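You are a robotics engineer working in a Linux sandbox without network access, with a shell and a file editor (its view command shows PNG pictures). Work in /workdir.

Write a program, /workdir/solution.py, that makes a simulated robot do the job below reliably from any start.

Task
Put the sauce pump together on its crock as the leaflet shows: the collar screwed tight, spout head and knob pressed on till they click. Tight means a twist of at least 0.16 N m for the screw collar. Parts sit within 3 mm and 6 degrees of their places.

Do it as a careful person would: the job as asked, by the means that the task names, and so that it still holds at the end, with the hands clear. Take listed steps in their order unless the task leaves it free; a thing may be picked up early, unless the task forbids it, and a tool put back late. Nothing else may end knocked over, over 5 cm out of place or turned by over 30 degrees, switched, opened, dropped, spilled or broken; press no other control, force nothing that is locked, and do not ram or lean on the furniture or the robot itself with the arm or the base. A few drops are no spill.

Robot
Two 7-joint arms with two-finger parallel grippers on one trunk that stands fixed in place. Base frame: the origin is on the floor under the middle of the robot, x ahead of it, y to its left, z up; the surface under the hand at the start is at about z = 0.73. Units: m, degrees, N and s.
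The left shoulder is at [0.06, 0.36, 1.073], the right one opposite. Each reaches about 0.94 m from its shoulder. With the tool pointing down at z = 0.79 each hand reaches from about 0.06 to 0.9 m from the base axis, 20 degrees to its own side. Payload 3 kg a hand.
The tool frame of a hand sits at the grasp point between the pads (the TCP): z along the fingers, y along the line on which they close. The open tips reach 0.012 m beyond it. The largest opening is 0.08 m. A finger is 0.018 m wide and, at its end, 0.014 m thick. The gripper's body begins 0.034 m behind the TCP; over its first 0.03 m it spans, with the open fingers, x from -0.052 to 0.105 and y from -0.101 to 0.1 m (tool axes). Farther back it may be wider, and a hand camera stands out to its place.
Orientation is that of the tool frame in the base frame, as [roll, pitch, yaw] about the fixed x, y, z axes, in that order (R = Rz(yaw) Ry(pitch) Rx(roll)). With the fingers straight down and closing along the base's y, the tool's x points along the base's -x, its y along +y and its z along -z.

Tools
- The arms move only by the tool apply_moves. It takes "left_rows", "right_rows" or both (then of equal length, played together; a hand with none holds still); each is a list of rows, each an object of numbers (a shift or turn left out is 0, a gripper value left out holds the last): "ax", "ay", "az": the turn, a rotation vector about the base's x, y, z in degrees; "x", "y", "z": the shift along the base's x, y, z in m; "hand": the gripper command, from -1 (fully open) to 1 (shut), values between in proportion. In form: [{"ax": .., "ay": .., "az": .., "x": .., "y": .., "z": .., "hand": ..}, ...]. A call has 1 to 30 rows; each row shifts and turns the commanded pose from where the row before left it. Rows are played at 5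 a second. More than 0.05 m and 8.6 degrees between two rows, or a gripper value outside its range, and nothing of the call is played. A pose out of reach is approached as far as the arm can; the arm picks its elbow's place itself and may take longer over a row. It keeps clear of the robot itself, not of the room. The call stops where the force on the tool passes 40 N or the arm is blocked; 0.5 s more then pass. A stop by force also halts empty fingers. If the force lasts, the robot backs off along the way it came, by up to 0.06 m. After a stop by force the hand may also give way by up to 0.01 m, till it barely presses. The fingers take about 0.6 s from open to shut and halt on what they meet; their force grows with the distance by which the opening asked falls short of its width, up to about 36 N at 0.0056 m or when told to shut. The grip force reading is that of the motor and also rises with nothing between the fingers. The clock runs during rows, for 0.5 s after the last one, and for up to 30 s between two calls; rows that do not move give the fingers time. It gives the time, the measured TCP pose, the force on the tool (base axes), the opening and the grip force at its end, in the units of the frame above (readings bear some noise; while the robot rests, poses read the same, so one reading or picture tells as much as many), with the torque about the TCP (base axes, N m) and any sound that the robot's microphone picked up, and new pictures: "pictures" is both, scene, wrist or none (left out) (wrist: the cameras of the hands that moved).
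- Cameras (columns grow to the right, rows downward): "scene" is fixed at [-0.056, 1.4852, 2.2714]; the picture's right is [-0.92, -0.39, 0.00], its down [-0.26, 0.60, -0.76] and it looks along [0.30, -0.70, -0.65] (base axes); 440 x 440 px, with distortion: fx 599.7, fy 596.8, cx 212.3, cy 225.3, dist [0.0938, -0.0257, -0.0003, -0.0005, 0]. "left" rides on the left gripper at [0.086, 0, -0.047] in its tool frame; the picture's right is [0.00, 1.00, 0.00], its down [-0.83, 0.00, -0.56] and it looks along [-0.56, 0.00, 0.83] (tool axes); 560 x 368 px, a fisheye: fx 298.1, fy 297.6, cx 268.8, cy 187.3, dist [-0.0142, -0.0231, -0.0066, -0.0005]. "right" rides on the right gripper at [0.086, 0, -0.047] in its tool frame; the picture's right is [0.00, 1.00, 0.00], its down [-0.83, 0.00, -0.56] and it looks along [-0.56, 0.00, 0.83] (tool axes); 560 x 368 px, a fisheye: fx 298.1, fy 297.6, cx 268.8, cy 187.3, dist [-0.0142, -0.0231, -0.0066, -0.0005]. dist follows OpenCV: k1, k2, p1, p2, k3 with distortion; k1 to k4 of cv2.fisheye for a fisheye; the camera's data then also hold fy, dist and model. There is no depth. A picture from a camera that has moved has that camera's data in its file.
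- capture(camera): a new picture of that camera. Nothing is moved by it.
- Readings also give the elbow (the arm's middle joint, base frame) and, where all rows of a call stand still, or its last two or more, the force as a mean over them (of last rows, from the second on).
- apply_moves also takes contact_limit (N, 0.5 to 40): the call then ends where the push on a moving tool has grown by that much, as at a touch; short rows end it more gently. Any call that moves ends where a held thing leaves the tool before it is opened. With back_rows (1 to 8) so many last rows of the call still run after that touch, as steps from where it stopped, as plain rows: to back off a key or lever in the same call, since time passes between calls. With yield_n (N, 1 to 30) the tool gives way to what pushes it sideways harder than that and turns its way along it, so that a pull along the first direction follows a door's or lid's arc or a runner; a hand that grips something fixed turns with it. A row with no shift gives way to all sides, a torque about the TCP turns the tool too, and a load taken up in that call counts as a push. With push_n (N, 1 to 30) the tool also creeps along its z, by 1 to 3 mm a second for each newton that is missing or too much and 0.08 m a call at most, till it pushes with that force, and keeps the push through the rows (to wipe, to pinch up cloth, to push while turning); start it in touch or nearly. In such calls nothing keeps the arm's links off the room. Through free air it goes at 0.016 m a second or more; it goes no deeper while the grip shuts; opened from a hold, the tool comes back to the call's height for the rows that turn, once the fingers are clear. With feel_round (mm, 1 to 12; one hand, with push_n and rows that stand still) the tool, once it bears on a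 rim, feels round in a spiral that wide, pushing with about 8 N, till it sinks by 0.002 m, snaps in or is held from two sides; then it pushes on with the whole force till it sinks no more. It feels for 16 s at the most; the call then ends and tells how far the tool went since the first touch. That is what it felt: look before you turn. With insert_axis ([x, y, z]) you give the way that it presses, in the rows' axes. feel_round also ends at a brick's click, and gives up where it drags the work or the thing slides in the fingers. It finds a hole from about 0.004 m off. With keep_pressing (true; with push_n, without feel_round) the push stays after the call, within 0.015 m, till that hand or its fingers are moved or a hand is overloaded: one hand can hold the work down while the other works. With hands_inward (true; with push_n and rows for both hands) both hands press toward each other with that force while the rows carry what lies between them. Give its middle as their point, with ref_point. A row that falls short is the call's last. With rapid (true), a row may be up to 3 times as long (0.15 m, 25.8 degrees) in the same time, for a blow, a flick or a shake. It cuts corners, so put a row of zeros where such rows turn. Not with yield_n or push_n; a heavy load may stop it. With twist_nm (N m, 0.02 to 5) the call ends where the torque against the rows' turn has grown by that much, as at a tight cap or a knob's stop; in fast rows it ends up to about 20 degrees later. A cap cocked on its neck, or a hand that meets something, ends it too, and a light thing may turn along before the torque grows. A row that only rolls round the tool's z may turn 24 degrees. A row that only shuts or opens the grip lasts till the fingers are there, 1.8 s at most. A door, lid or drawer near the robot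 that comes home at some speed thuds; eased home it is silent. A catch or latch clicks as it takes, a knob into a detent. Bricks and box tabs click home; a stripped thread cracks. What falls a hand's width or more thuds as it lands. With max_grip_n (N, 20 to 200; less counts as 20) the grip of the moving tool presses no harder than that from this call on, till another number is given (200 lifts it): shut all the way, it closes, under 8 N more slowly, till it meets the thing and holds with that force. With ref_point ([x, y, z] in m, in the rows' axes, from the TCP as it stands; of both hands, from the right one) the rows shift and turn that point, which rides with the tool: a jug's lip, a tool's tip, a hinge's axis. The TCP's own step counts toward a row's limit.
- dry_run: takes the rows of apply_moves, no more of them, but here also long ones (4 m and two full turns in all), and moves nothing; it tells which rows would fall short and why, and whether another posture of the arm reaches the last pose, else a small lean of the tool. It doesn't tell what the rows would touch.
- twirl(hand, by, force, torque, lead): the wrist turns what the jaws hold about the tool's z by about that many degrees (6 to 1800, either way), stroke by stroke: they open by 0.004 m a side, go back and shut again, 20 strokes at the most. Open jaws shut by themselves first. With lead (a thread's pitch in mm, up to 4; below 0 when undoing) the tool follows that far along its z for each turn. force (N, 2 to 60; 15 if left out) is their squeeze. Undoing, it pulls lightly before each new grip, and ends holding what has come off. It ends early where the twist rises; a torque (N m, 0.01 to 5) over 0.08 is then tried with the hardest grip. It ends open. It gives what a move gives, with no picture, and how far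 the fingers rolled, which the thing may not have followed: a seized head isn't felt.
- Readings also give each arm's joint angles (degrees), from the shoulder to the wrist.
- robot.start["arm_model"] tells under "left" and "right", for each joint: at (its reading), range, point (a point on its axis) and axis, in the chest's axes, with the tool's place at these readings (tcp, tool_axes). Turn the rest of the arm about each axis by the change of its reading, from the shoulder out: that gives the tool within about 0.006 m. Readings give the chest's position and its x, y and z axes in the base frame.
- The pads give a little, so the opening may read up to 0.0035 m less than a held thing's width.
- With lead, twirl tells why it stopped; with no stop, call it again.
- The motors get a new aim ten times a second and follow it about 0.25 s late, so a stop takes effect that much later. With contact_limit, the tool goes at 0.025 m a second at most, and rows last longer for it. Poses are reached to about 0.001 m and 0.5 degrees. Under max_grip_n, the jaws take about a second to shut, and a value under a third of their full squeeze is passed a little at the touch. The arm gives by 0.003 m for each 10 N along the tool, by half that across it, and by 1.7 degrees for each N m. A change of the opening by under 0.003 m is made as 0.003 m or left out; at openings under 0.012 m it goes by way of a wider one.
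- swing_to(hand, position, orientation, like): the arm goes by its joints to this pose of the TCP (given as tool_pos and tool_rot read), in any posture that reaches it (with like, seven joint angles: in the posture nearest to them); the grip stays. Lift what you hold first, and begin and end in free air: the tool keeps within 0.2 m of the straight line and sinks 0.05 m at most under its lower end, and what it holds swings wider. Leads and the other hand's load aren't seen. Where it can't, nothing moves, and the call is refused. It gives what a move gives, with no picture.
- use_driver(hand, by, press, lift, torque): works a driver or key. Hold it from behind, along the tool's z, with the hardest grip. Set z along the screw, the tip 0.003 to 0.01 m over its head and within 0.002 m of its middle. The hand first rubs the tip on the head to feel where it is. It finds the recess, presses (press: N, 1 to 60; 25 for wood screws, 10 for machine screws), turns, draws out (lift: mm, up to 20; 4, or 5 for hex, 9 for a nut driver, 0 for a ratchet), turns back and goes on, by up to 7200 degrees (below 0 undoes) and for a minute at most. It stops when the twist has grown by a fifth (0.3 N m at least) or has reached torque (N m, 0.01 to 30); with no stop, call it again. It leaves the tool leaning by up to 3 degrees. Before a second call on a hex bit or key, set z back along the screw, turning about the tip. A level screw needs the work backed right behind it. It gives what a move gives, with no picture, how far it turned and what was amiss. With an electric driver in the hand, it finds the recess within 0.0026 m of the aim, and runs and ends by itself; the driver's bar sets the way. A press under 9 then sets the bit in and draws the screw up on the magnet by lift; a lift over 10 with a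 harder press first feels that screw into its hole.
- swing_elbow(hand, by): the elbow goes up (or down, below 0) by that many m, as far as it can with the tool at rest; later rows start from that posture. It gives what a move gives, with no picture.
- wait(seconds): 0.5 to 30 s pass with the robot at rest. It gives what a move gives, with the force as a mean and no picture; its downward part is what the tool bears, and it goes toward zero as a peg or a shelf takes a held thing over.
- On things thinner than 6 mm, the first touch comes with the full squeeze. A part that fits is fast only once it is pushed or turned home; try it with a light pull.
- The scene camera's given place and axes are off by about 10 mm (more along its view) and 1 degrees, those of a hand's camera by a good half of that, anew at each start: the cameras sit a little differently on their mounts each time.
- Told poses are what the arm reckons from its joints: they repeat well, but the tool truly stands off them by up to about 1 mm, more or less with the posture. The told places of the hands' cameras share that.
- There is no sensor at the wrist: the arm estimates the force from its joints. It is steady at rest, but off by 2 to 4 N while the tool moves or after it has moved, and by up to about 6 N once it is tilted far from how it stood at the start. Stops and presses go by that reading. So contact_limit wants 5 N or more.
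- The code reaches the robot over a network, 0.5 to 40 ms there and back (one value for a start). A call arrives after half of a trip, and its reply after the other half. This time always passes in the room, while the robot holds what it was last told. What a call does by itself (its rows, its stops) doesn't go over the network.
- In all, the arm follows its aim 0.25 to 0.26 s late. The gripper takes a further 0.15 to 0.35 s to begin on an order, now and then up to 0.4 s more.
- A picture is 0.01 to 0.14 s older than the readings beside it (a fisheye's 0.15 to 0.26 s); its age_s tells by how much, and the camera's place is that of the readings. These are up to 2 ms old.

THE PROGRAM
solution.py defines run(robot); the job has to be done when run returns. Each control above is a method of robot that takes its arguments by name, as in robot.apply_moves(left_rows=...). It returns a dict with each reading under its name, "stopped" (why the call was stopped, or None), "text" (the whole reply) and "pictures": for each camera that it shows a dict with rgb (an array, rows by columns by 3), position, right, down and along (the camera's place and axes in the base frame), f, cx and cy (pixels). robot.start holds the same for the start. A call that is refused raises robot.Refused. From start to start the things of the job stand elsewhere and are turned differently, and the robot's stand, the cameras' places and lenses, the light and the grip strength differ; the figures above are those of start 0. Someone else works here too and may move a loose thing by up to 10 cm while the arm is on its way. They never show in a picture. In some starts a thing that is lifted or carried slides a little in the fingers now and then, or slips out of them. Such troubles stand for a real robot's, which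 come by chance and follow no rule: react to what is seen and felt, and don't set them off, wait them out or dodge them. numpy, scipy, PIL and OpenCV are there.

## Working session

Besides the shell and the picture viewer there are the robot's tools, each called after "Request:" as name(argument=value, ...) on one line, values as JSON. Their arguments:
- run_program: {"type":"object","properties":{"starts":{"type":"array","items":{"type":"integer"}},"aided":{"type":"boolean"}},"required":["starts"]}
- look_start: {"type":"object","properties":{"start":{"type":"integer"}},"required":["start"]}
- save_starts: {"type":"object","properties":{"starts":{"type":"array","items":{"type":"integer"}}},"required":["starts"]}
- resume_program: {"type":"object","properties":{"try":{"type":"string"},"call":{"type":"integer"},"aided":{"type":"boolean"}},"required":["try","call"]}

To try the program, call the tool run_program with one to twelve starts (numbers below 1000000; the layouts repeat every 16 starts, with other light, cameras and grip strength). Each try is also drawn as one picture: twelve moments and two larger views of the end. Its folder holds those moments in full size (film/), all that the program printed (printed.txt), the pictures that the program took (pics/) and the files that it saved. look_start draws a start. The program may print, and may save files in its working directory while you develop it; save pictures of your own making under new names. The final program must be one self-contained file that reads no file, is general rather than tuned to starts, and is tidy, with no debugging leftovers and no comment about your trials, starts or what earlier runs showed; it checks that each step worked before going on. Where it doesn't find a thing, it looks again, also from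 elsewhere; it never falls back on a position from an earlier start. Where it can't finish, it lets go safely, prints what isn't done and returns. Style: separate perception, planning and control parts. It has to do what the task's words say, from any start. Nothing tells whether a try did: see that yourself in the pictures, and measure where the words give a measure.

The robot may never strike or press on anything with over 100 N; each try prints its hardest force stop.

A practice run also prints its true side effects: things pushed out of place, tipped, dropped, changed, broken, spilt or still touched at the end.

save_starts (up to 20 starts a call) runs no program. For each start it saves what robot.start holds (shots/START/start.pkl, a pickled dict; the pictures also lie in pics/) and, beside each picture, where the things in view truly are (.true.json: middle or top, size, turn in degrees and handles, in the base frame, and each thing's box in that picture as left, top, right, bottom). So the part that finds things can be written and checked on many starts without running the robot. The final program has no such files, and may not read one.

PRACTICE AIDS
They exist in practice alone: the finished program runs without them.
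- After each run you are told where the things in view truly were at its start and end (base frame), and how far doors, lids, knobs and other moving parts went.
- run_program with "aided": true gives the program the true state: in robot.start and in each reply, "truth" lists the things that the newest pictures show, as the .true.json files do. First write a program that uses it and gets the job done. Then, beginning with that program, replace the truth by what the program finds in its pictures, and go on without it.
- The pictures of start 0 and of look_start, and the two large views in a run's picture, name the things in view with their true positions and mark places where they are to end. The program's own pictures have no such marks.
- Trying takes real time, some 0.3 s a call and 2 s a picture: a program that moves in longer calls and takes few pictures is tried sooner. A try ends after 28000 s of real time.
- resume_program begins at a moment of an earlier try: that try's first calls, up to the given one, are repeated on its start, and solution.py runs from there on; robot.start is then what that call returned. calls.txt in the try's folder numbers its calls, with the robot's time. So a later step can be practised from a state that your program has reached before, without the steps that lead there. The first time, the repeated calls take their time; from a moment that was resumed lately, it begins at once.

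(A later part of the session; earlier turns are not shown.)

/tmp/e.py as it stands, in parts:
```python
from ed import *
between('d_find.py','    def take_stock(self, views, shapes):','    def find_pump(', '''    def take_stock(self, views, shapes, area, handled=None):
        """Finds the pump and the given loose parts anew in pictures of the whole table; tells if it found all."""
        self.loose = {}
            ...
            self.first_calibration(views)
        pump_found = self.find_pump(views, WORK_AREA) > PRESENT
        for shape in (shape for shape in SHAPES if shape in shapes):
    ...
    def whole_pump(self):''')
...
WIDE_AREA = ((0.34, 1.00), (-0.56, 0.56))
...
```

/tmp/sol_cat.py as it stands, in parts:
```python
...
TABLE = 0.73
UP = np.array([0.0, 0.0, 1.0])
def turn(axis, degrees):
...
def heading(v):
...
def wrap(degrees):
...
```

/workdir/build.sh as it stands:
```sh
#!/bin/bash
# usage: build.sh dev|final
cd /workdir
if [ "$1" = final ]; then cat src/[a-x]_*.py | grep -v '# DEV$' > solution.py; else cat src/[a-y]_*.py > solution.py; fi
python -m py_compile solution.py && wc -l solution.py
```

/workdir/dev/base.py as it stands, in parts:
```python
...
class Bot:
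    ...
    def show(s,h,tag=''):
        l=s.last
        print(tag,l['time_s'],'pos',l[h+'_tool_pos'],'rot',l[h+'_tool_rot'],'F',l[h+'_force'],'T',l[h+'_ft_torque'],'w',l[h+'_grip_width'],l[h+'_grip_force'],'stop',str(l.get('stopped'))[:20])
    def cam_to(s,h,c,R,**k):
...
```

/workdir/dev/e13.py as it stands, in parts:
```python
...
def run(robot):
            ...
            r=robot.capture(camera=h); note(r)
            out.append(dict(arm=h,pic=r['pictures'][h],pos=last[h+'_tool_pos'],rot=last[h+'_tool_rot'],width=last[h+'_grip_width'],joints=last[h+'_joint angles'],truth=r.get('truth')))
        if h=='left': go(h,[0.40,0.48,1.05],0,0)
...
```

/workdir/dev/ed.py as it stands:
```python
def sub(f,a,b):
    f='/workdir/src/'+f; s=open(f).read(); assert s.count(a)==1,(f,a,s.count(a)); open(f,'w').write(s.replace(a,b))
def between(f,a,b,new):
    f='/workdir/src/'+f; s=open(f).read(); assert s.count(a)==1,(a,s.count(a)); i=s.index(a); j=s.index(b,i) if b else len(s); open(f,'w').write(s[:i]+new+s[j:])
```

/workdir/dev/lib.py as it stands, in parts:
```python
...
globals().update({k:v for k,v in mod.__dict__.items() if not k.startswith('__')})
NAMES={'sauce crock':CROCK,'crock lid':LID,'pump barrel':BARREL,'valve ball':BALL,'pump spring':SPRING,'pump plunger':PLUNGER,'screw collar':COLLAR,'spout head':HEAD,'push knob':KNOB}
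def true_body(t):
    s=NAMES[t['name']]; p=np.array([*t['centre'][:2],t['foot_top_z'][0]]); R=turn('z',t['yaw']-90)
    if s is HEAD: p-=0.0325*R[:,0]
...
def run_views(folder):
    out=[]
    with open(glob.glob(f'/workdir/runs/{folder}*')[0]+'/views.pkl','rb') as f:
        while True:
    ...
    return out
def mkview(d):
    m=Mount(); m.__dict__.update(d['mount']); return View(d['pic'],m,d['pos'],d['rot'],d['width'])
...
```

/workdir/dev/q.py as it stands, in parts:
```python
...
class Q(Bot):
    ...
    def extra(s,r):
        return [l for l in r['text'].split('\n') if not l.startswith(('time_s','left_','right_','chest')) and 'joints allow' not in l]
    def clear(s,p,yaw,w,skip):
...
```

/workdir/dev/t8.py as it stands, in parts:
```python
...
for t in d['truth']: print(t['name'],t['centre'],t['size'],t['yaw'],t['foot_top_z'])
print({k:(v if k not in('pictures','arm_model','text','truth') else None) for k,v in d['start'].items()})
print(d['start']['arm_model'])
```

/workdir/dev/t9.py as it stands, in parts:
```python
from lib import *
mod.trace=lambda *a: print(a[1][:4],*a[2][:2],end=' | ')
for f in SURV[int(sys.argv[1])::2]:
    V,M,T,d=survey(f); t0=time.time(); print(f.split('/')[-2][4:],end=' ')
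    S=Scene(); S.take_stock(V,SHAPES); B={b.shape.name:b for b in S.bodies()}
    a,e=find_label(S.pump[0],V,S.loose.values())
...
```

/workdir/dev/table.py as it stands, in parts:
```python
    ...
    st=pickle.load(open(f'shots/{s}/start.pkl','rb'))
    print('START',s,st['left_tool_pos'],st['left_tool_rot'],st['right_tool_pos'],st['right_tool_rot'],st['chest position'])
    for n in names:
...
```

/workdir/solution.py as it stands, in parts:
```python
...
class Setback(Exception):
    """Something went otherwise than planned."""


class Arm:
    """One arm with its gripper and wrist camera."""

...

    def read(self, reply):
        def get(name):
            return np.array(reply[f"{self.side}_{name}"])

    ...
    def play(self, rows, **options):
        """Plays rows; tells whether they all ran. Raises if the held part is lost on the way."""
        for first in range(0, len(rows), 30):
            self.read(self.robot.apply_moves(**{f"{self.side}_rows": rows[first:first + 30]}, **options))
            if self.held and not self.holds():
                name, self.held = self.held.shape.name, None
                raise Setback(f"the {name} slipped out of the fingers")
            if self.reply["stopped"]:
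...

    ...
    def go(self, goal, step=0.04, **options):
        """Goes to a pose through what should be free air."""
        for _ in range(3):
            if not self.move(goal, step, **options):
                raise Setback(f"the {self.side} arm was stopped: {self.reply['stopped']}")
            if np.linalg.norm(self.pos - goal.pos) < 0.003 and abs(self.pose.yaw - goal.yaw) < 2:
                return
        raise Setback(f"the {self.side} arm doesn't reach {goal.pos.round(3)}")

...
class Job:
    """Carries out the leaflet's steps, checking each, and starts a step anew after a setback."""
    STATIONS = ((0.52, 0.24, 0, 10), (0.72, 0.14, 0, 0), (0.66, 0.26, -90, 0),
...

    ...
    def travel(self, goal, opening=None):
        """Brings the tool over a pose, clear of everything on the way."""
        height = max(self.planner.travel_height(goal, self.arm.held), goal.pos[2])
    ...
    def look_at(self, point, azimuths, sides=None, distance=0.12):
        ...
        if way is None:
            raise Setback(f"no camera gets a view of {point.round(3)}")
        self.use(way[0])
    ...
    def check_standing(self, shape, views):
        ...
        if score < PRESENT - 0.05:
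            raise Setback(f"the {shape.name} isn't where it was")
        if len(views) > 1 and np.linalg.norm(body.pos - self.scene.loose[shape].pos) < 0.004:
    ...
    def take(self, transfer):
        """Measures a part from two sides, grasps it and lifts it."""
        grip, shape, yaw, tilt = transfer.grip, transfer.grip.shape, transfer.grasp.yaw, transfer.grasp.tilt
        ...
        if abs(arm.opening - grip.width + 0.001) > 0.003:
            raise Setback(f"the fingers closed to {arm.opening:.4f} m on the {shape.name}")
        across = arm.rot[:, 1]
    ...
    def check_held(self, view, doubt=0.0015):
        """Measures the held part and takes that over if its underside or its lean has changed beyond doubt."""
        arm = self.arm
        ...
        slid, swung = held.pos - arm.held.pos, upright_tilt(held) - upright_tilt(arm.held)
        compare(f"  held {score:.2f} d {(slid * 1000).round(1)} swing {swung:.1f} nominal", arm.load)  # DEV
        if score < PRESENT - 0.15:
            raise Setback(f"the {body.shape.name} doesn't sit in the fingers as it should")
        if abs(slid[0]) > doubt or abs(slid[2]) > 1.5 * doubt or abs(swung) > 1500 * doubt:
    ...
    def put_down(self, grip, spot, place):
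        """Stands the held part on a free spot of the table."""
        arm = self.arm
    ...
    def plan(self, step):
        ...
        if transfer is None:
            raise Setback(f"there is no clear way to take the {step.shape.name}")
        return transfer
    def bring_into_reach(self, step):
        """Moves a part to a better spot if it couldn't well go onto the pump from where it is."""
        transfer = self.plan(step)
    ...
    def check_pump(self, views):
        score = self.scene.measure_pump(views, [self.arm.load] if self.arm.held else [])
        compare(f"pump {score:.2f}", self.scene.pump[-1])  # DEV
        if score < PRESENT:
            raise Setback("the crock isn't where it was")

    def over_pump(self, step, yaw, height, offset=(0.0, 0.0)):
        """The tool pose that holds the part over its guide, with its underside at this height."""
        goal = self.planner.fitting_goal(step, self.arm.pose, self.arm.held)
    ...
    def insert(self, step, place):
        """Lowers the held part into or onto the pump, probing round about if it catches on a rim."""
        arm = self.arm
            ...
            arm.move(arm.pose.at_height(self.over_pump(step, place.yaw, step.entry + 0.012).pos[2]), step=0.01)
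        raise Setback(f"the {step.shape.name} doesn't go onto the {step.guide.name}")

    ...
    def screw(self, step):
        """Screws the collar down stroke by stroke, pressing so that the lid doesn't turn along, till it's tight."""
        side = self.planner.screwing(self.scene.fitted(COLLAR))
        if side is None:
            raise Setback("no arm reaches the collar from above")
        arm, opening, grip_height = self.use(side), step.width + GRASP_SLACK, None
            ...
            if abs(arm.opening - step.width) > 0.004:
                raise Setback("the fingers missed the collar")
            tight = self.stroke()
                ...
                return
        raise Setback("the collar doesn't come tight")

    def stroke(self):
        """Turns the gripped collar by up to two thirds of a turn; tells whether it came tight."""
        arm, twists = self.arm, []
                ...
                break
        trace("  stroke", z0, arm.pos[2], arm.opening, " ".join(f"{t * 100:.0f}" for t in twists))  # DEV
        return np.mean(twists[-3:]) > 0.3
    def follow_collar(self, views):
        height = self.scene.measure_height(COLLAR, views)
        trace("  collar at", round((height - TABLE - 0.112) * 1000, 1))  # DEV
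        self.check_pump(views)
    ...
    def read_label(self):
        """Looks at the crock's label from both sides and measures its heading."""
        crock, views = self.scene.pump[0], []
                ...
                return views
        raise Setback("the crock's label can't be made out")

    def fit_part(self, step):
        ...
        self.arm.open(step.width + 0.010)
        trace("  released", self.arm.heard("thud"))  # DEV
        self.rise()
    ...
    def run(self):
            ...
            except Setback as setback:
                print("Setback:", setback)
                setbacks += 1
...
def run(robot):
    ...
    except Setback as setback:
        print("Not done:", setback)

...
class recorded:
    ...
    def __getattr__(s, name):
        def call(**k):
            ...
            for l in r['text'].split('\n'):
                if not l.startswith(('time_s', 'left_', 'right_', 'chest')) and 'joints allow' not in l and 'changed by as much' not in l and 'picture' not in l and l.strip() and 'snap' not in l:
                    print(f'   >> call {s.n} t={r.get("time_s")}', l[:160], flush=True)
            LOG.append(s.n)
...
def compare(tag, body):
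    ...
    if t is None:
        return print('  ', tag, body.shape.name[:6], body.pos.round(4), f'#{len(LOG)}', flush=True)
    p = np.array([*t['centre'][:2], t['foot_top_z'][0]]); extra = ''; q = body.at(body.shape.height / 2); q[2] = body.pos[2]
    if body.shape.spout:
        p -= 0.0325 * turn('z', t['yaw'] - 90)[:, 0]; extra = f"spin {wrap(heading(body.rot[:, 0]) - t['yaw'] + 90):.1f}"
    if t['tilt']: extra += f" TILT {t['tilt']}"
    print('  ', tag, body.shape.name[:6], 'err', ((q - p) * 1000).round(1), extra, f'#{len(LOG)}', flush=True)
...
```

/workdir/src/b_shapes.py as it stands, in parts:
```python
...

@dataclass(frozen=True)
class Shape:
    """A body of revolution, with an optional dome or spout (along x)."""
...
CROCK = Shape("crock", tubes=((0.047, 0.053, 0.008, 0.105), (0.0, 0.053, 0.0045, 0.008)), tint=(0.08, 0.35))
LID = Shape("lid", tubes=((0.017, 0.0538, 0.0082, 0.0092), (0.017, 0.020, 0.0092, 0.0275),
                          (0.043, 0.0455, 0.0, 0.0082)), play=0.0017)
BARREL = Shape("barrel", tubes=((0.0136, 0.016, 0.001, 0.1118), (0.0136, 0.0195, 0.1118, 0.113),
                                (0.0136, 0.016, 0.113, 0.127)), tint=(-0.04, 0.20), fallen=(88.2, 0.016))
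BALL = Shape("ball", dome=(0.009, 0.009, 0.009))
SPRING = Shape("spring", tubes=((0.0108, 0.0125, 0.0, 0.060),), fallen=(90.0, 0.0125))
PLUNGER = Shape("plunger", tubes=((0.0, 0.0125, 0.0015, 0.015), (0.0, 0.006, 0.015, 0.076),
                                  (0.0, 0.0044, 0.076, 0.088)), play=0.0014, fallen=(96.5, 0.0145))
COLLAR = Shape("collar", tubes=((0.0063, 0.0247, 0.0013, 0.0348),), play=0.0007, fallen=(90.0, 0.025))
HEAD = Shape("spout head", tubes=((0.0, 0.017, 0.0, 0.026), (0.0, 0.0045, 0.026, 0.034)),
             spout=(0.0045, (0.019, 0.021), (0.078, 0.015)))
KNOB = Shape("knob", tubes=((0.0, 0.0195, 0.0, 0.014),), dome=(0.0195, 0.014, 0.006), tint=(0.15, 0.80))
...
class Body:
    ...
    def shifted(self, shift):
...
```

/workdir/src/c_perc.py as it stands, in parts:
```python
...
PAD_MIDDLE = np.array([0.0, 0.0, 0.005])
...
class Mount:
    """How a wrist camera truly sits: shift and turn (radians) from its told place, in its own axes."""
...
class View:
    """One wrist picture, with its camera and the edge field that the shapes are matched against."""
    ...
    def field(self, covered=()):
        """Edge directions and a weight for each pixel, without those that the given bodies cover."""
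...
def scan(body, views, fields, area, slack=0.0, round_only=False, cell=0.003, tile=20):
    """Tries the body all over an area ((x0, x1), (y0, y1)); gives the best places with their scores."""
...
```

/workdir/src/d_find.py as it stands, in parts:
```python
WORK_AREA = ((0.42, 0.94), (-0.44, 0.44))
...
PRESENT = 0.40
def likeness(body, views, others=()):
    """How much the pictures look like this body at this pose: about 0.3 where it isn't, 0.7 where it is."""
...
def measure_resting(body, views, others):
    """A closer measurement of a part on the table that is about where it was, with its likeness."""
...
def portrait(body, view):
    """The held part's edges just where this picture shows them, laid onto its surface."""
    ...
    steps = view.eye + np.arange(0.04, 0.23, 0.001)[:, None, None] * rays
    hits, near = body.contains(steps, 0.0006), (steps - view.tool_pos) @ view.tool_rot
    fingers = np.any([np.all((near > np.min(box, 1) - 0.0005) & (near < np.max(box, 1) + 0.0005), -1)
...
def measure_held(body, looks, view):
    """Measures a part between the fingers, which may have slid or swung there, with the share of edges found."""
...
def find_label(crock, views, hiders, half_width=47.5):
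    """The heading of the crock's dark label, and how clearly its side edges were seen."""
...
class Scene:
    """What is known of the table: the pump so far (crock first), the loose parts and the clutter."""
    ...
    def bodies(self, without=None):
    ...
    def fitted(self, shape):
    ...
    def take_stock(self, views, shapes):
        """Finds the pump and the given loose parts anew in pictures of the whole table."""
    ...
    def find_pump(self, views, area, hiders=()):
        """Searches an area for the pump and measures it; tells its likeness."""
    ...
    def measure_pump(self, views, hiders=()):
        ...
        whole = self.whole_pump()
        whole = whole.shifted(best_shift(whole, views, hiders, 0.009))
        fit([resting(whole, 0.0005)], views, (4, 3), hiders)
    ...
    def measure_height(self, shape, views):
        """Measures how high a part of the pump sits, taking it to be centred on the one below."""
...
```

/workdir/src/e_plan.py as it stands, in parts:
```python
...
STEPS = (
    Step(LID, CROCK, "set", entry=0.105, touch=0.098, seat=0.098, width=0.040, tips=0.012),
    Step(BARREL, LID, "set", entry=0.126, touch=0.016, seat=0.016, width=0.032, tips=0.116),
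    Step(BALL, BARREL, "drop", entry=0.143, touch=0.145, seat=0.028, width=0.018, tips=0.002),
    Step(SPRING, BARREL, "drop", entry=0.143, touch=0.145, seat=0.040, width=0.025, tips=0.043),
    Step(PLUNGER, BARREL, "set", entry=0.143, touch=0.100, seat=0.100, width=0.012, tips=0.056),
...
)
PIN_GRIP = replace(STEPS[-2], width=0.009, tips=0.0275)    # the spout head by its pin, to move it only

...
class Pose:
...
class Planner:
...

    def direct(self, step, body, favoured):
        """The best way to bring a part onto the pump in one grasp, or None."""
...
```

```bash
cd /workdir/dev && python - < /tmp/e.py && python - <<'EOF'
from ed import *
between('d_find.py','    def find_pump(','        whole = whole.shifted(best_shift','''    def find_pump(self, views):
        """Searches the work area for the pump and measures it; tells its likeness."""
        whole = self.whole_pump()
        _, found = scan(whole, views, [view.field() for view in views], WORK_AREA)[0]
        self.pump = [body.shifted(found.pos - whole.pos) for body in self.pump]
        return self.measure_pump(views)

    def measure_pump(self, views):
        """Measures the pump, which is about where it was, each part from the one below; tells its likeness."""
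        hiders, whole = list(self.loose.values()), self.whole_pump()
''')
sub('d_find.py','self.find_pump(views, WORK_AREA) > PRESENT','self.find_pump(views) > PRESENT')
EOF
cat > /workdir/src/f_ctrl.py <<'EOF'


# ======================================================================================
# Control
# ======================================================================================

class Setback(Exception):
    """Something went otherwise than planned."""


class Moved(Setback):
    """A thing isn't where it was."""


class Arm:
    """One arm with its gripper and wrist camera."""

    def __init__(self, robot, side):
        self.robot, self.side, self.mount = robot, side, Mount()
        self.held = None    # the part between the fingers, in the tool frame
        self.grip, self.held_width, self.held_looks = None, 0.0, None
        self.sounds = []
        self.read(robot.start)

    def read(self, reply):
        def get(name):
            return np.array(reply[f"{self.side}_{name}"])

        self.pos, self.rot = get("tool_pos"), Rotation.from_euler("xyz", get("tool_rot"), degrees=True).as_matrix()
        self.force, self.torque, self.opening = get("force"), get("ft_torque"), float(get("grip_width"))
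        self.roll, self.reply = get("joint angles")[6], reply
        self.sounds += [line for line in reply.get("text", "").splitlines() if line.startswith("heard")]

    @property
    def pose(self):
        level, about = self.rot @ DOWN, yaw_for_roll(self.side, self.pos, self.roll)
        tilt = np.degrees(np.arctan2(-level[2, 0], level[2, 2]))
        return Pose(self.pos, about + wrap(heading(level[:, 1]) - 90 - about), tilt)

    @property
    def load(self):
        """Where the held part is, or None."""
        return self.held and Body(self.held.shape, self.pos + self.rot @ self.held.pos, self.rot @ self.held.rot)

    def heard(self, *sounds):
        return any(sound in line for line in self.sounds for sound in sounds)

    def play(self, rows, **options):
        """Plays rows; tells whether they all ran. Raises if the held part is lost on the way."""
        for first in range(0, len(rows), 30):
            self.read(self.robot.apply_moves(**{f"{self.side}_rows": rows[first:first + 30]}, **options))
            if self.held and (self.opening < self.held_width - 0.005 or "left the tool" in str(self.reply["stopped"])):
                trace("SLIP", self.load.pos, self.opening, self.held_width)  # DEV
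                name, self.held = self.held.shape.name, None
                raise Setback(f"the {name} slipped out of the fingers")
            if self.reply["stopped"]:
                return False
        return True

    def move(self, goal, step=0.04, opening=None, **options):
        """Goes straight to a pose; tells whether nothing stopped it. Empty fingers take the opening."""
        start, rot = self.pose, self.rot
        shift, yaw, tilt = goal.pos - start.pos, goal.yaw - start.yaw, goal.tilt - start.tilt
        count = int(max(np.linalg.norm(shift) / step, np.hypot(yaw, tilt) / 7.5)) + 1
        rows = []
        for share in np.arange(1, count + 1) / count:
            before, rot = rot, Pose(start.pos, start.yaw + share * yaw, start.tilt + share * tilt).rot
            values = np.r_[shift / count, Rotation.from_matrix(rot @ before.T).as_rotvec(degrees=True)]
            rows.append(dict(zip(("x", "y", "z", "ax", "ay", "az"), map(float, values))))
        if opening is not None and not self.held:
            rows[0]["hand"] = 1 - 2 * opening / FULL_OPENING
        return self.play(rows, **options)

    def go(self, goal, step=0.04, **options):
        """Goes to a pose through what should be free air."""
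        for _ in range(3):
            if not self.move(goal, step, **options):
                raise Setback(f"the {self.side} arm was stopped: {self.reply['stopped']}")
            if np.linalg.norm(self.pos - goal.pos) < 0.003 and abs(self.pose.yaw - goal.yaw) < 2:
                return
        raise Setback(f"the {self.side} arm doesn't reach {goal.pos.round(3)}")

    def rest(self, rows=2, **options):
        self.play([{"x": 0.0}] * rows, **options)

    def shut(self):
        self.play([{"hand": 1.0}])

    def open(self, opening):
        self.held = None
        self.play([{"hand": 1 - 2 * min(opening, FULL_OPENING) / FULL_OPENING}])

    def hold(self, body, grip):
        """Notes that the fingers have closed on a part, and how it looks there."""
        self.held, self.grip, self.held_width = in_tool(body, self.pos, self.rot), grip, self.opening
        self.held_looks = portrait(body, self.look())

    def look(self):
        self.rest(pictures="wrist")
        note_view(self)  # DEV
        return View(self.reply["pictures"][self.side], self.mount, self.pos, self.rot, self.opening, self.load)


class Job:
    """Carries out the leaflet's steps, checking each, and starts a step anew after a setback."""
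    STATIONS = ((0.52, 0.24, 0, 10), (0.72, 0.14, 0, 0), (0.66, 0.26, -90, 0),
                (0.76, 0.24, -150, 0), (0.52, 0.0, 0, 10), (0.66, 0.02, 80, 0))
    RETAKES = ((0.0, 0.0, 0, WORK_AREA), (-0.04, 0.04, 20, WORK_AREA), (-0.06, 0.14, -20, WIDE_AREA))
    PROBES = np.array([(0, 0), (0, 0), (1, 0), (-1, 0), (0, 1), (0, -1), (2, 0), (-2, 0)]) * 0.0013
    OVERHEAD = 1.0
    TRIES = 5

    def __init__(self, robot):
        self.arms = {side: Arm(robot, side) for side in SIDES}
        self.arm = self.arms["right"]
        self.scene = Scene()
        self.planner = Planner(self.scene)
        self.todo = list(STEPS)
        self.handled = None     # the part last touched, till it is known to be on the pump

    # ---- getting about

    def rise(self, least=0.0):
        pose = self.arm.pose
        height = max(self.planner.travel_height(pose, self.arm.held), least)
        if pose.pos[2] < height - 0.003:
            self.arm.move(pose.at_height(min(pose.pos[2] + 0.02, height)), step=0.01)
            self.arm.move(pose.at_height(height))

    def travel(self, goal, opening=None):
        """Brings the tool over a pose, clear of everything on the way."""
        height = max(self.planner.travel_height(goal, self.arm.held), goal.pos[2])
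        self.rise()
        self.arm.go(goal.at_height(height), opening=opening)

    def park(self):
        self.rise(self.OVERHEAD - 0.02)
        self.arm.go(Pose(np.array([0.38, 0.48 * SIDES[self.arm.side], 1.08])), opening=FULL_OPENING)

    def use(self, side):
        if side != self.arm.side:
            self.park()
            self.arm = self.arms[side]
        return self.arm

    @property
    def holder(self):
        return next((arm for arm in self.arms.values() if arm.held), None)

    # ---- looking

    def look_at(self, point, azimuths, distance=0.12, sides=None):
        way = self.planner.looking(point, azimuths, sides or [self.arm.side], distance)
        if way is None:
            raise Setback(f"no camera gets a view of {point.round(3)}")
        self.use(way[0])
        self.travel(way[1], opening=FULL_OPENING)
        return self.arm.look()

    def overview(self, ahead, aside, swerve):
        """Pictures of the whole table from both cameras."""
        views = []
        for side in sorted(SIDES, key=lambda side: side == self.arm.side):
            self.use(side)
            for x, y, yaw, tilt in self.STATIONS:
                station = np.array([x + ahead, SIDES[side] * (y + aside), self.OVERHEAD])
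                self.travel(Pose(station, SIDES[side] * (yaw + swerve), tilt), FULL_OPENING)
                views.append(self.arm.look())
        return views

    def survey(self):
        """Finds the pump and the parts still to be fitted, looking again from other places if one is missing."""
        for *offsets, area in self.RETAKES:
            shapes = [step.shape for step in self.todo if not self.scene.has(step.shape)
                      and not (self.holder and self.holder.held.shape is step.shape)]
            complete = self.scene.take_stock(self.overview(*offsets), shapes, area, self.handled)
            for body in self.scene.bodies(): compare("survey", body)  # DEV
            missing = [shape for shape in shapes if shape not in self.scene.loose]
            if complete:
                return
        raise Setback(f"the {(missing or [CROCK])[0].name} is nowhere to be seen")

    def check_loose(self, shape, views):
        """Measures a loose part in the newest picture, and in all of them if they agree."""
        before, others = self.scene.loose[shape], self.scene.bodies(without=shape)
        score, body = measure_resting(before, views[-1:], others)
        compare(f"rest {score:.2f}", body)  # DEV
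        if score < PRESENT - 0.05:
            raise Moved(f"the {shape.name} isn't where it was")
        if len(views) > 1 and np.linalg.norm(body.pos - before.pos) < 0.004:
            body = measure_resting(body, views, others)[1]
            compare(f"  both", body)  # DEV
        self.scene.loose[shape] = body.shifted((before.pos - body.pos) * UP)
        return self.scene.loose[shape]

    def check_pump(self, views):
        score = self.scene.measure_pump(views)
        compare(f"pump {score:.2f}", self.scene.pump[-1])  # DEV
        if score < PRESENT:
            raise Moved("the crock isn't where it was")

    def check_held(self, view, doubt=0.001):
        """Measures the held part and takes that over if its underside or its lean has changed beyond doubt."""
        arm = self.arm
        score, body = measure_held(arm.load, arm.held_looks, view)
        held = in_tool(body, arm.pos, arm.rot)
        slid, swung = held.pos - arm.held.pos, upright_tilt(held) - upright_tilt(arm.held)
        compare(f"  held {score:.2f} d {(slid * 1000).round(1)} swing {swung:.1f} nominal", arm.load)  # DEV
        if score < PRESENT - 0.15:
            raise Setback(f"the {body.shape.name} doesn't sit in the fingers as it should")
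        if abs(slid[0]) > doubt or abs(slid[2]) > 1.5 * doubt or abs(swung) > 1500 * doubt:
            arm.held = held
            compare("  ADOPTED", arm.load)  # DEV

    def read_label(self):
        """Looks at the crock's label from both sides and measures its heading."""
        views = []
        for aside in (35, -35, 125, -125):
            views.append(self.look_at(self.scene.pump[0].pos, [self.scene.label + aside], 0.18, SIDES))
            self.check_pump(views[-1:])
            label, clarity = find_label(self.scene.pump[0], views, self.scene.loose.values())
            trace("  label", label, round(clarity, 2), truth_label())  # DEV
            if len(views) > 1 and clarity > 0.4:
                self.scene.label = label
                return
        raise Setback("the crock's label can't be made out")

    # ---- taking and putting down

    def take(self, transfer):
        """Measures a part from two sides, grasps it and lifts it."""
        grip, shape, yaw, tilt = transfer.grip, transfer.grip.shape, transfer.grasp.yaw, transfer.grasp.tilt
        trace("TAKE", shape.name, transfer.side, round(yaw), tilt, round(transfer.cost), transfer.spot and transfer.spot.pos)  # DEV
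        arm = self.use(transfer.side)
        views = [self.look_at(self.scene.loose[shape].middle, (yaw + 90, yaw - 90), distance=0.10)]
        body = self.check_loose(shape, views)
        grasp = grasp_pose(grip, body, yaw, tilt)
        over = body.top - grasp.pos[2] + PAD_MIDDLE[2] + tip_drop(tilt)
        self.travel(grasp, opening=grip.width + GRASP_SLACK)
        arm.go(grasp.shifted((over + 0.025) * UP), step=0.015)
        views.append(arm.look())
        body = self.check_loose(shape, views)
        grasp, self.handled = grasp_pose(grip, body, yaw, tilt), shape
        for height in (over + 0.006, 0.004, 0.0):
            arm.go(grasp.shifted(height * UP), step=0.004, contact_limit=9)
        arm.shut()
        trace("  grip", arm.opening, (arm.pos - grasp.pos).round(4) * 1000)  # DEV
        if abs(arm.opening - grip.width + 0.001) > 0.003:
            raise Setback(f"the fingers closed to {arm.opening:.4f} m on the {shape.name}")
        across = arm.rot[:, 1]
        del self.scene.loose[shape]
        arm.hold(body.shifted(across * np.dot(arm.pos - body.middle, across)), grip)
        self.rise()

    def put_down(self, spot, place):
        """Stands the held part on a free spot of the table."""
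        arm = self.arm
        self.travel(place)
        self.check_held(arm.look())
        pose = holding_pose(arm.held, spot, place.yaw)
        arm.go(pose.shifted(0.025 * UP), step=0.02)
        arm.move(pose.shifted(-0.003 * UP), step=0.002, contact_limit=7)
        self.scene.loose[spot.shape] = spot
        arm.open(arm.grip.width + GRASP_SLACK)
        self.rise()

    def bring_into_reach(self, step):
        """Moves a part to a better spot if it couldn't well go onto the pump from where it is."""
        transfer = self.planner.transfer(step, self.arm.side)
        if transfer and transfer.spot:
            self.take(transfer)
            self.put_down(transfer.spot, transfer.place)

    def fetch(self, step):
        """Takes the step's part. Awkward parts are moved first, while the pump is still low."""
        for later in self.todo[1:] if step.shape is PLUNGER else ():
            self.bring_into_reach(later)
        self.bring_into_reach(step)
        transfer = self.planner.direct(step, self.scene.loose[step.shape], self.arm.side)
        if transfer is None:
            raise Setback(f"there is no clear way to take the {step.shape.name}")
        self.take(transfer)

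    # ---- fitting

    def over_pump(self, step, yaw, height, offset=(0.0, 0.0)):
        """The tool pose that holds the part over its guide, with its underside at this height."""
        goal = self.planner.fitting_goal(step, self.arm.pose, self.arm.held)
        goal = goal.shifted(turn("z", yaw) @ [*offset, TABLE + height - goal.pos[2]])
        return holding_pose(self.arm.held, goal, yaw)

    def sight(self, doubt=0.001):
        view = self.arm.look()
        self.check_held(view, doubt)
        self.check_pump([view])

    def insert(self, step):
        """Lowers the held part into or onto the pump, probing round about if it catches on a rim."""
        arm = self.arm
        place = self.planner.fitting(arm.side, step, arm.held)
        if place is None:
            raise Setback(f"the {arm.side} arm can't bring the {step.shape.name} onto the pump")
        self.travel(place)
        self.sight()
        for attempt, offset in enumerate(self.PROBES):
            arm.go(self.over_pump(step, place.yaw, step.entry + 0.012), step=0.01)
            self.sight(0.0 if attempt else 0.001)
            arm.sounds.clear()
            for height in (0.006, 0.002):
                arm.move(self.over_pump(step, place.yaw, step.entry + height, offset), step=0.003, contact_limit=8)
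            depth = release_height(step, arm.pose, arm.held)
            goal = self.over_pump(step, place.yaw, depth - (0.0 if step.way == "drop" else 0.003), offset)
            trace("  aim", ((arm.pos - goal.pos) * 1000).round(1))  # DEV
            if arm.pos[2] - goal.pos[2] < 0.02 or arm.move(goal.shifted(0.012 * UP), step=0.004, contact_limit=8):
                arm.move(goal, step=0.002, contact_limit=8)
            short = arm.load.pos[2] - TABLE - depth
            trace("  short", round(short * 1000, 1), arm.force, bool(arm.reply["stopped"]))  # DEV
            compare("  at", arm.load)  # DEV
            if short < 0.003 and (step.way != "snap" or self.snap(step)):
                return
            arm.move(arm.pose.at_height(self.over_pump(step, place.yaw, step.entry + 0.012).pos[2]), step=0.01)
        raise Setback(f"the {step.shape.name} doesn't go onto the {step.guide.name}")

    def snap(self, step):
        """Presses the held part down till it clicks, then eases the push; tells whether it went home."""
        arm, pressed = self.arm, 0.0
        rest, start, seat = arm.force, arm.pos[2], TABLE + step.seat
        while not arm.heard("snap", "click") and pressed < 0.018 and arm.load.pos[2] > seat - 0.004:
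            push = arm.force - rest
            if push[2] > 30 or np.hypot(*push[:2]) > 12:
                break
            arm.play([{"z": -0.001}])
            pressed += 0.001
        trace("  snap", arm.sounds, round(pressed, 3), round(start - arm.pos[2], 4), round(arm.load.pos[2] - seat, 4), rest, arm.force)  # DEV
        arm.play([{"z": float(pressed - (start - arm.pos[2])) / 4}] * 4)
        return arm.heard("snap", "click")

    def release(self, step):
        """Lets the part go where it is, and notes it on the pump unless it falls out of sight."""
        arm, body = self.arm, self.arm.load
        arm.open(step.width + 0.010)
        trace("  released", arm.sounds)  # DEV
        self.rise()
        if step.way != "drop":
            height = TABLE + (step.touch if step.way == "screw" else step.seat)
            self.scene.pump.append(Body(step.shape, body.pos * [1, 1, 0] + height * UP, turn("z", self.scene.label)))
            self.rise()
        arm.open(FULL_OPENING)
        view = arm.look()
        self.check_pump([view])
        if step.way != "drop":  # DEV
            body = self.scene.pump[-1].shifted(0.0); self.scene.pump[-1], old = body, self.scene.pump[-1]  # DEV
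            score = self.scene.measure_height(body, [view]); self.scene.pump[-1] = old  # DEV
            compare(f"  seated {score:.2f}", body)  # DEV
        orbit(self, step)  # DEV

    def screw(self, step):
        """Screws the collar down stroke by stroke, pressing so that the lid doesn't turn along, till it's tight."""
        side = self.planner.screwing(self.scene.fitted(COLLAR))
        if side is None:
            raise Setback("no arm reaches the collar from above")
        arm, opening, grip_height = self.use(side), step.width + GRASP_SLACK, None
        for _ in range(9):
            centre = self.scene.fitted(COLLAR).pos
            yaw = max(yaw_for_roll(side, centre, roll) for roll in (-150, 90))
            self.travel(Pose(centre, yaw), opening=opening)
            self.follow_collar([arm.look()])
            rod_top = self.scene.fitted(COLLAR).pos * [1, 1, 0] + (TABLE + step.entry) * UP
            palm_on_rod = Pose(rod_top - 0.034 * UP, yaw)
            arm.go(palm_on_rod.shifted(0.02 * UP), step=0.015)
            arm.go(palm_on_rod.shifted(0.008 * UP), step=0.004)
            if grip_height is None:
                arm.move(palm_on_rod.shifted(-0.004 * UP), step=0.001, contact_limit=6)
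                grip_height = arm.pos[2] + 0.002
            arm.move(palm_on_rod.at_height(grip_height), step=0.002)
            arm.shut()
            if abs(arm.opening - step.width) > 0.004:
                raise Setback("the fingers missed the collar")
            tight = self.stroke()
            arm.rest(5, push_n=1, keep_pressing=True)
            arm.open(opening)
            self.rise()
            if tight:
                self.follow_collar([arm.look()])
                return
        raise Setback("the collar doesn't come tight")

    def stroke(self):
        """Turns the gripped collar by up to two thirds of a turn; tells whether it came tight."""
        arm, twists = self.arm, []
        arm.rest(5, push_n=20, keep_pressing=True)
        z0, t0, yaws = arm.pos[2], arm.torque[2], [true_yaws()]  # DEV
        for _ in range(16):
            arm.play([{"az": -7.5}] * 2, push_n=20, keep_pressing=True)
            twists.append(arm.torque[2])
            yaws.append(true_yaws())  # DEV
            if len(twists) >= 3 and np.mean(twists[-3:]) > 0.3:
                break
        trace("  stroke", z0, arm.pos[2], arm.opening, round(t0, 2), " ".join(f"{t * 100:.0f}" for t in twists))  # DEV
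        trace("    yaws collar, lid, crock", *(" ".join(f"{a:.0f}" for a in row) + " |" for row in wrap(np.diff(yaws, axis=0).T)))  # DEV
        return np.mean(twists[-3:]) > 0.3

    def follow_collar(self, views):
        """Measures the pump, and how high the collar is over its seat."""
        collar = self.scene.fitted(COLLAR)
        self.scene.pump.remove(collar)
        self.scene.loose[COLLAR] = collar
        try:
            self.check_pump(views)
        finally:
            del self.scene.loose[COLLAR]
            collar.pos[:2] = self.scene.fitted(LID).pos[:2]
            self.scene.pump.append(collar)
        self.scene.measure_height(collar, views)
        self.check_pump(views)
        compare("  collar", self.scene.fitted(COLLAR))  # DEV
        trace("  collar at", round((collar.pos[2] - TABLE - 0.112) * 1000, 1))  # DEV

    # ---- the whole job

    def carry_out(self, step):
        if not self.scene.has(step.shape):
            if step.shape is HEAD:
                self.read_label()
            if self.holder:
                self.use(self.holder.side)
            else:
                self.fetch(step)
            self.insert(step)
            self.release(step)
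        self.handled = None
        if step.way == "screw":
            self.screw(step)

    def recover(self, setback):
        """Gets clear and takes stock anew. A held part goes back onto the table unless only the scene changed."""
        if not self.arm.held:
            self.arm.open(self.arm.opening + 0.010)
        self.rise(self.OVERHEAD - 0.02)
        self.survey()
        arm = self.holder
        if arm and not (isinstance(setback, Moved) and arm.grip is self.todo[0]):
            self.use(arm.side)
            self.put_down(*self.planner.setting_aside(arm.side, arm.grip, arm.held))

    def run(self):
        """Does the steps in order; gives what stood in the way, if anything."""
        setback, setbacks = None, 0
        while self.todo and setbacks < self.TRIES:
            try:
                if setback or not self.scene.pump:
                    self.recover(setback)
                setback = None
                self.carry_out(self.todo[0])
                self.todo.pop(0)
                setbacks = 0
            except (Setback, self.arm.robot.Refused) as error:
                print("Setback:", error)
                trace("SETBACK", error)  # DEV
                setback, setbacks = error, setbacks + 1
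                self.arm.rest(5, pictures="both")  # DEV
                show_truth()  # DEV
        return setback


def run(robot):
    robot = recorded(robot)  # DEV
    job = Job(robot)
    setback = job.run()
    job.park()
    if setback:
        print("Not done:", ", ".join(step.shape.name for step in job.todo), f"({setback})")
EOF
cat > /workdir/src/y_dev.py <<'EOF'


import pickle, time
TRUTH, LOG, LAST, FIRST = {}, [], {}, {}
TRUE_NAMES = {'sauce crock': CROCK, 'crock lid': LID, 'pump barrel': BARREL, 'valve ball': BALL, 'pump spring': SPRING, 'pump plunger': PLUNGER, 'screw collar': COLLAR, 'spout head': HEAD, 'push knob': KNOB}
def trace(*a):
    with open('trace.txt', 'a') as f: print(*a, file=f)
class recorded:
    def __init__(s, robot):
        s.robot, s.start, s.n, s.Refused = robot, robot.start, 0, robot.Refused
        s.note(robot.start)
    def note(s, r):
        names = [t['name'] for t in r.get('truth') or []]
        for t in r.get('truth') or []:
            if t['name'] in TRUE_NAMES:
                sh = TRUE_NAMES[t['name']]
                TRUTH[sh] = t; FIRST.setdefault(sh, t)
            if names.count(t['name']) > 1 or t['name'] in ('tier spacer', 'leaflet'): continue
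            p = LAST.get(t['name'])
            if p and np.hypot(*np.subtract(p['centre'], t['centre'])[:2]) > 0.004 and abs(t['foot_top_z'][0] - TABLE) < .003 and abs(p['foot_top_z'][0] - TABLE) < .003:
                trace('   MOVED', t['name'], p['centre'], '->', t['centre'], 'yaw', p['yaw'], t['yaw'], 'call', s.n, 'tcps', r['left_tool_pos'], r['right_tool_pos'])
            LAST[t['name']] = t
        with open('truths.pkl', 'ab') as f:
            pickle.dump((s.n, {k: v for k, v in r.items() if k not in ('pictures', 'arm_model')}), f)
        return r
    def __getattr__(s, name):
        def call(**k):
            r = getattr(s.robot, name)(**k); s.n += 1
            for l in r['text'].split('\n'):
                if not l.startswith(('time_s', 'left_', 'right_', 'chest')) and 'joints allow' not in l and 'changed by as much' not in l and 'picture' not in l and l.strip():
                    trace(f'   >> call {s.n} t={r.get("time_s")}', l[:160])
            LOG.append(s.n)
            return s.note(r)
        return call
def note_view(arm):
    with open('views.pkl', 'ab') as f:
        pickle.dump(dict(call=len(LOG), arm=arm.side, pic=arm.reply['pictures'][arm.side], pos=arm.pos, rot=arm.rot, width=arm.opening, truth=arm.reply.get('truth'),
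                         mount=dict(arm.mount.__dict__), held=arm.held and (arm.held.shape.name, arm.held.pos, arm.held.rot)), f)
def truth_label():
    return TRUTH and wrap(TRUTH[CROCK]['yaw'] - 90)
def true_yaws():
    return [TRUTH[s]['yaw'] if s in TRUTH else 0 for s in (COLLAR, LID, CROCK)]
def compare(tag, body):
    t = TRUTH.get(body.shape)
    if t is None:
        return trace('  ', tag, body.shape.name[:6], body.pos.round(4), f'lean {body.lean:.0f}', f'#{len(LOG)}')
    p = np.array([*t['centre'][:2], t['foot_top_z'][0]]); extra = ''; q = body.middle; q[2] = body.pos[2]
    if body.lies: p, q = np.array(t['centre']), body.middle
    if body.shape.spout:
        p -= 0.0325 * turn('z', t['yaw'] - 90)[:, 0]; extra = f"spin {wrap(heading(body.rot[:, 0]) - t['yaw'] + 90):.1f}"
    if t['tilt']: extra += f" TILT {t['tilt']}"
    trace('  ', tag, body.shape.name[:6], 'err', ((q - p) * 1000).round(1), extra, f'#{len(LOG)}')
def show_truth():
    for sh, t in TRUTH.items():
        f = FIRST.get(sh)
        if f and (f['centre'] != t['centre'] or t['tilt']): trace('   TRUTH', sh.name, f['centre'], '->', t['centre'], 'tilt', t['tilt'], 'yaw', t['yaw'])
def orbit(job, step):
    if step.way != 'drop': return
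    c = job.scene.pump[-1].pos
    for roll in (-30, -90, 30, -150, 90):
        pose = Pose(c, yaw_for_roll(job.arm.side, c, roll), 18)
        pose = pose.shifted(-(pose.rot @ [0.086, 0, -0.047]) * [1, 1, 0])
        if spare_reach(job.arm.side, pose.at_height(.92)) < .02: continue
        job.travel(pose); job.arm.look(); trace('  bore view', len(LOG))
        return
EOF
cd /workdir/dev && python - <<'EOF'
from ed import *
sub('e_plan.py','''    def direct(self, step, body, favoured):''','''    def fitting(self, side, step, held):
        """The best pose to hold a part on the pump, or None."""
        goal = self.fitting_goal(step, Pose(UP, 0.0, upright_tilt(held)), held)
        return self.placing(side, step, held, goal)[1]

    def direct(self, step, body, favoured):''')
sub('b_shapes.py','''@dataclass
class Body:''','''@dataclass(eq=False)
class Body:''')
EOF
sed -i 's/def mkview(d):/def mkview(d,load=True):/; s/return View(d\[.pic.\],m,d\[.pos.\],d\[.rot.\],d\[.width.\])/h=d["held"]; return View(d["pic"],m,d["pos"],d["rot"],d["width"],Body(BYNAME[h[0]],d["pos"]+d["rot"]@h[1],d["rot"]@h[2]) if h and load else None)/' lib.py
sed -i 's/S.take_stock(V,SHAPES)/S.take_stock(V,SHAPES,WORK_AREA)/; s/print(a\[1\]\[:4\],\*a\[2\]\[:2\]/print(a[1][:4],*a[3][:2]/' t9.py
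(python t9.py 0 > /tmp/t9a.txt 2>&1 &  python t9.py 1 > /tmp/t9b.txt 2>&1; wait); cat /tmp/t9a.txt /tmp/t9b.txt
```

```text
start0 coll 0.76 0.38 | knob 0.75 0.36 | barr 0.69 0.24 | lid 0.77 0.44 | spou 0.63 0.32 | plun 0.65 0.29 | spri 0.58 0.24 | ball 0.56 0.5 | err [0.5, 1.2, 0.8, 0.7, 1.2, 0.7, 1.1, 0.7, 0.5] label 0.5 0.94 51
start2 coll 0.79 0.33 | knob 0.78 0.31 | barr 0.57 0.24 | lid 0.75 0.41 | spou 0.6 0.29 | plun 0.55 0.3 | spri 0.57 0.25 | ball 0.64 0.42 | err [0.8, 1.1, 0.7, 0.3, 1.3, 1.3, 0.9, 0.8, 0.8] label -1.0 0.47 49
start4 coll 0.77 0.32 | knob 0.82 0.48 | barr 0.66 0.21 | lid 0.76 0.39 | spou 0.62 0.33 | plun 0.68 0.28 | spri 0.56 0.24 | ball 0.67 0.46 | err [1.2, 1.0, 1.6, 0.4, 1.7, 0.2, 1.1, 0.7, 1.4] label 0.5 0.97 55
start6 coll 0.82 0.4 | knob 0.85 0.47 | barr 0.66 0.22 | lid 0.78 0.41 | spou 0.65 0.37 | plun 0.63 0.0 | spri 0.56 0.0 | ball 0.68 0.05 | err [1.0, 0.7, 0.6, 0.8, 0.7, 1.0, 1.1, 0.9, 0.6] label -0.5 1.14 54
start8 coll 0.63 0.38 | knob 0.67 0.28 | barr 0.62 0.32 | lid 0.7 0.59 | spou 0.6 0.32 | plun 0.65 0.32 | spri 0.53 0.3 | ball 0.63 0.38 | err [0.8, 2.0, 1.4, 0.6, 2.6, 0.9, 1.0, 1.5, 0.5] label 0.5 0.98 55
start10 coll 0.82 0.38 | knob 0.83 0.21 | barr 0.64 0.32 | lid 0.79 0.58 | spou 0.64 0.31 | plun 0.64 0.32 | spri 0.52 0.3 | ball 0.65 0.41 | err [0.5, 0.5, 1.2, 1.5, 0.7, 1.1, 1.0, 1.1, 0.8] label -0.5 1.11 56
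start12 coll 0.78 0.38 | knob 0.81 0.49 | barr 0.65 0.0 | lid 0.8 0.4 | spou 0.62 0.3 | plun 0.64 0.0 | spri 0.57 0.27 | ball 0.6 0.02 | err [0.8, 1.3, 0.6, 0.9, 0.6, 0.5, 0.9, 0.6, 1.2] label -0.5 0.95 56
start15 coll 0.79 0.36 | knob 0.8 0.3 | barr 0.61 0.29 | lid 0.79 0.62 | spou 0.62 0.33 | plun 0.61 0.33 | spri 0.56 0.32 | ball 0.65 0.42 | err [0.6, 0.6, 0.6, 0.3, 0.4, 0.8, 1.0, 0.5, 0.3] label -0.5 1.06 50
start1 coll 0.78 0.35 | knob 0.83 0.47 | barr 0.65 0.2 | lid 0.8 0.39 | spou 0.62 0.3 | plun 0.66 0.32 | spri 0.53 0.26 | ball 0.62 0.46 | err [1.4, 1.3, 1.1, 0.7, 1.2, 1.5, 1.2, 0.6, 0.5] label 0.0 0.93 51
start3 coll 0.81 0.39 | knob 0.76 0.31 | barr 0.7 0.33 | lid 0.75 0.63 | spou 0.6 0.32 | plun 0.72 0.32 | spri 0.57 0.31 | ball 0.68 0.51 | err [0.7, 0.5, 0.3, 1.0, 0.3, 1.4, 1.0, 0.7, 1.4] label 0.5 1.07 48
start5 coll 0.81 0.39 | knob 0.81 0.32 | barr 0.69 0.32 | lid 0.78 0.66 | spou 0.65 0.0 | plun 0.65 0.33 | spri 0.57 0.31 | ball 0.63 0.52 | err [1.4, 0.3, 0.5, 0.8, 1.4, 1.4, 1.6, 0.4, 0.6] label 0.0 0.99 55
start7 coll 0.81 0.39 | knob 0.84 0.42 | barr 0.64 0.24 | lid 0.76 0.45 | spou 0.67 0.36 | plun 0.66 0.31 | spri 0.6 0.0 | ball 0.62 0.46 | err [0.3, 0.6, 0.4, 0.7, 0.7, 0.6, 1.1, 0.6, 0.8] label 0.5 1.18 55
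start9 coll 0.8 0.33 | knob 0.79 0.29 | barr 0.61 0.33 | lid 0.78 0.66 | spou 0.65 0.32 | plun 0.62 0.31 | spri 0.53 0.29 | ball 0.63 0.51 | err [0.6, 0.6, 0.5, 0.5, 0.2, 1.0, 1.3, 1.0, 1.1] label 0.0 1.03 56
start11 coll 0.81 0.38 | knob 0.81 0.29 | barr 0.62 0.3 | lid 0.75 0.64 | spou 0.62 0.29 | plun 0.61 0.33 | spri 0.57 0.32 | ball 0.67 0.4 | err [0.4, 0.5, 0.5, 0.4, 1.1, 1.4, 1.1, 1.0, 0.4] label 0.0 1.08 56
start14 coll 0.82 0.36 | knob 0.84 0.47 | barr 0.66 0.24 | lid 0.78 0.41 | spou 0.65 0.28 | plun 0.67 0.0 | spri 0.59 0.25 | ball 0.64 0.01 | err [1.1, 0.6, 1.1, 1.0, 0.6, 1.5, 0.5, 0.7, 0.8] label -0.0 1.16 56
```

```bash
cd /workdir/dev && python - <<'EOF'
from ed import *
between('f_ctrl.py','    def follow_collar(self, views):','    # ---- the whole job','''    def follow_collar(self, step):
        """Measures the pump anew; gives how high the collar is over its seat."""
        views = [self.arm.look()]
        self.check_pump(views)
        self.scene.measure_height(self.scene.fitted(COLLAR), views)
        compare("  collar", self.scene.fitted(COLLAR))  # DEV
        trace("  collar at", round((self.scene.fitted(COLLAR).pos[2] - TABLE - 0.112) * 1000, 1))  # DEV
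        return self.scene.fitted(COLLAR).pos[2] - TABLE - step.seat

''')
sub('f_ctrl.py','''            self.follow_collar([arm.look()])
            rod_top''','''            self.follow_collar(step)
            rod_top''')
sub('f_ctrl.py','''            tight = self.stroke()
''','''            turned, tight = self.stroke()
            collar = self.scene.fitted(COLLAR)
            collar.pos[2] = max(collar.pos[2] - PITCH * turned / 360, TABLE + step.seat)
''')
sub('f_ctrl.py','''                self.follow_collar([arm.look()])
                return''','''                self.follow_collar(step)
                return''')
sub('f_ctrl.py','''        return np.mean(twists[-3:]) > 0.3
''','''        return 15 * len(twists), np.mean(twists[-3:]) > 0.3
''')
sub('f_ctrl.py','tells whether it came tight."""','gives the angle and whether it came tight."""')
sub('e_plan.py','''PIN_GRIP = ''','''PITCH = 0.003
PIN_GRIP = ''')
EOF
cd /workdir && ./build.sh dev
```

```text
1676 solution.py
```

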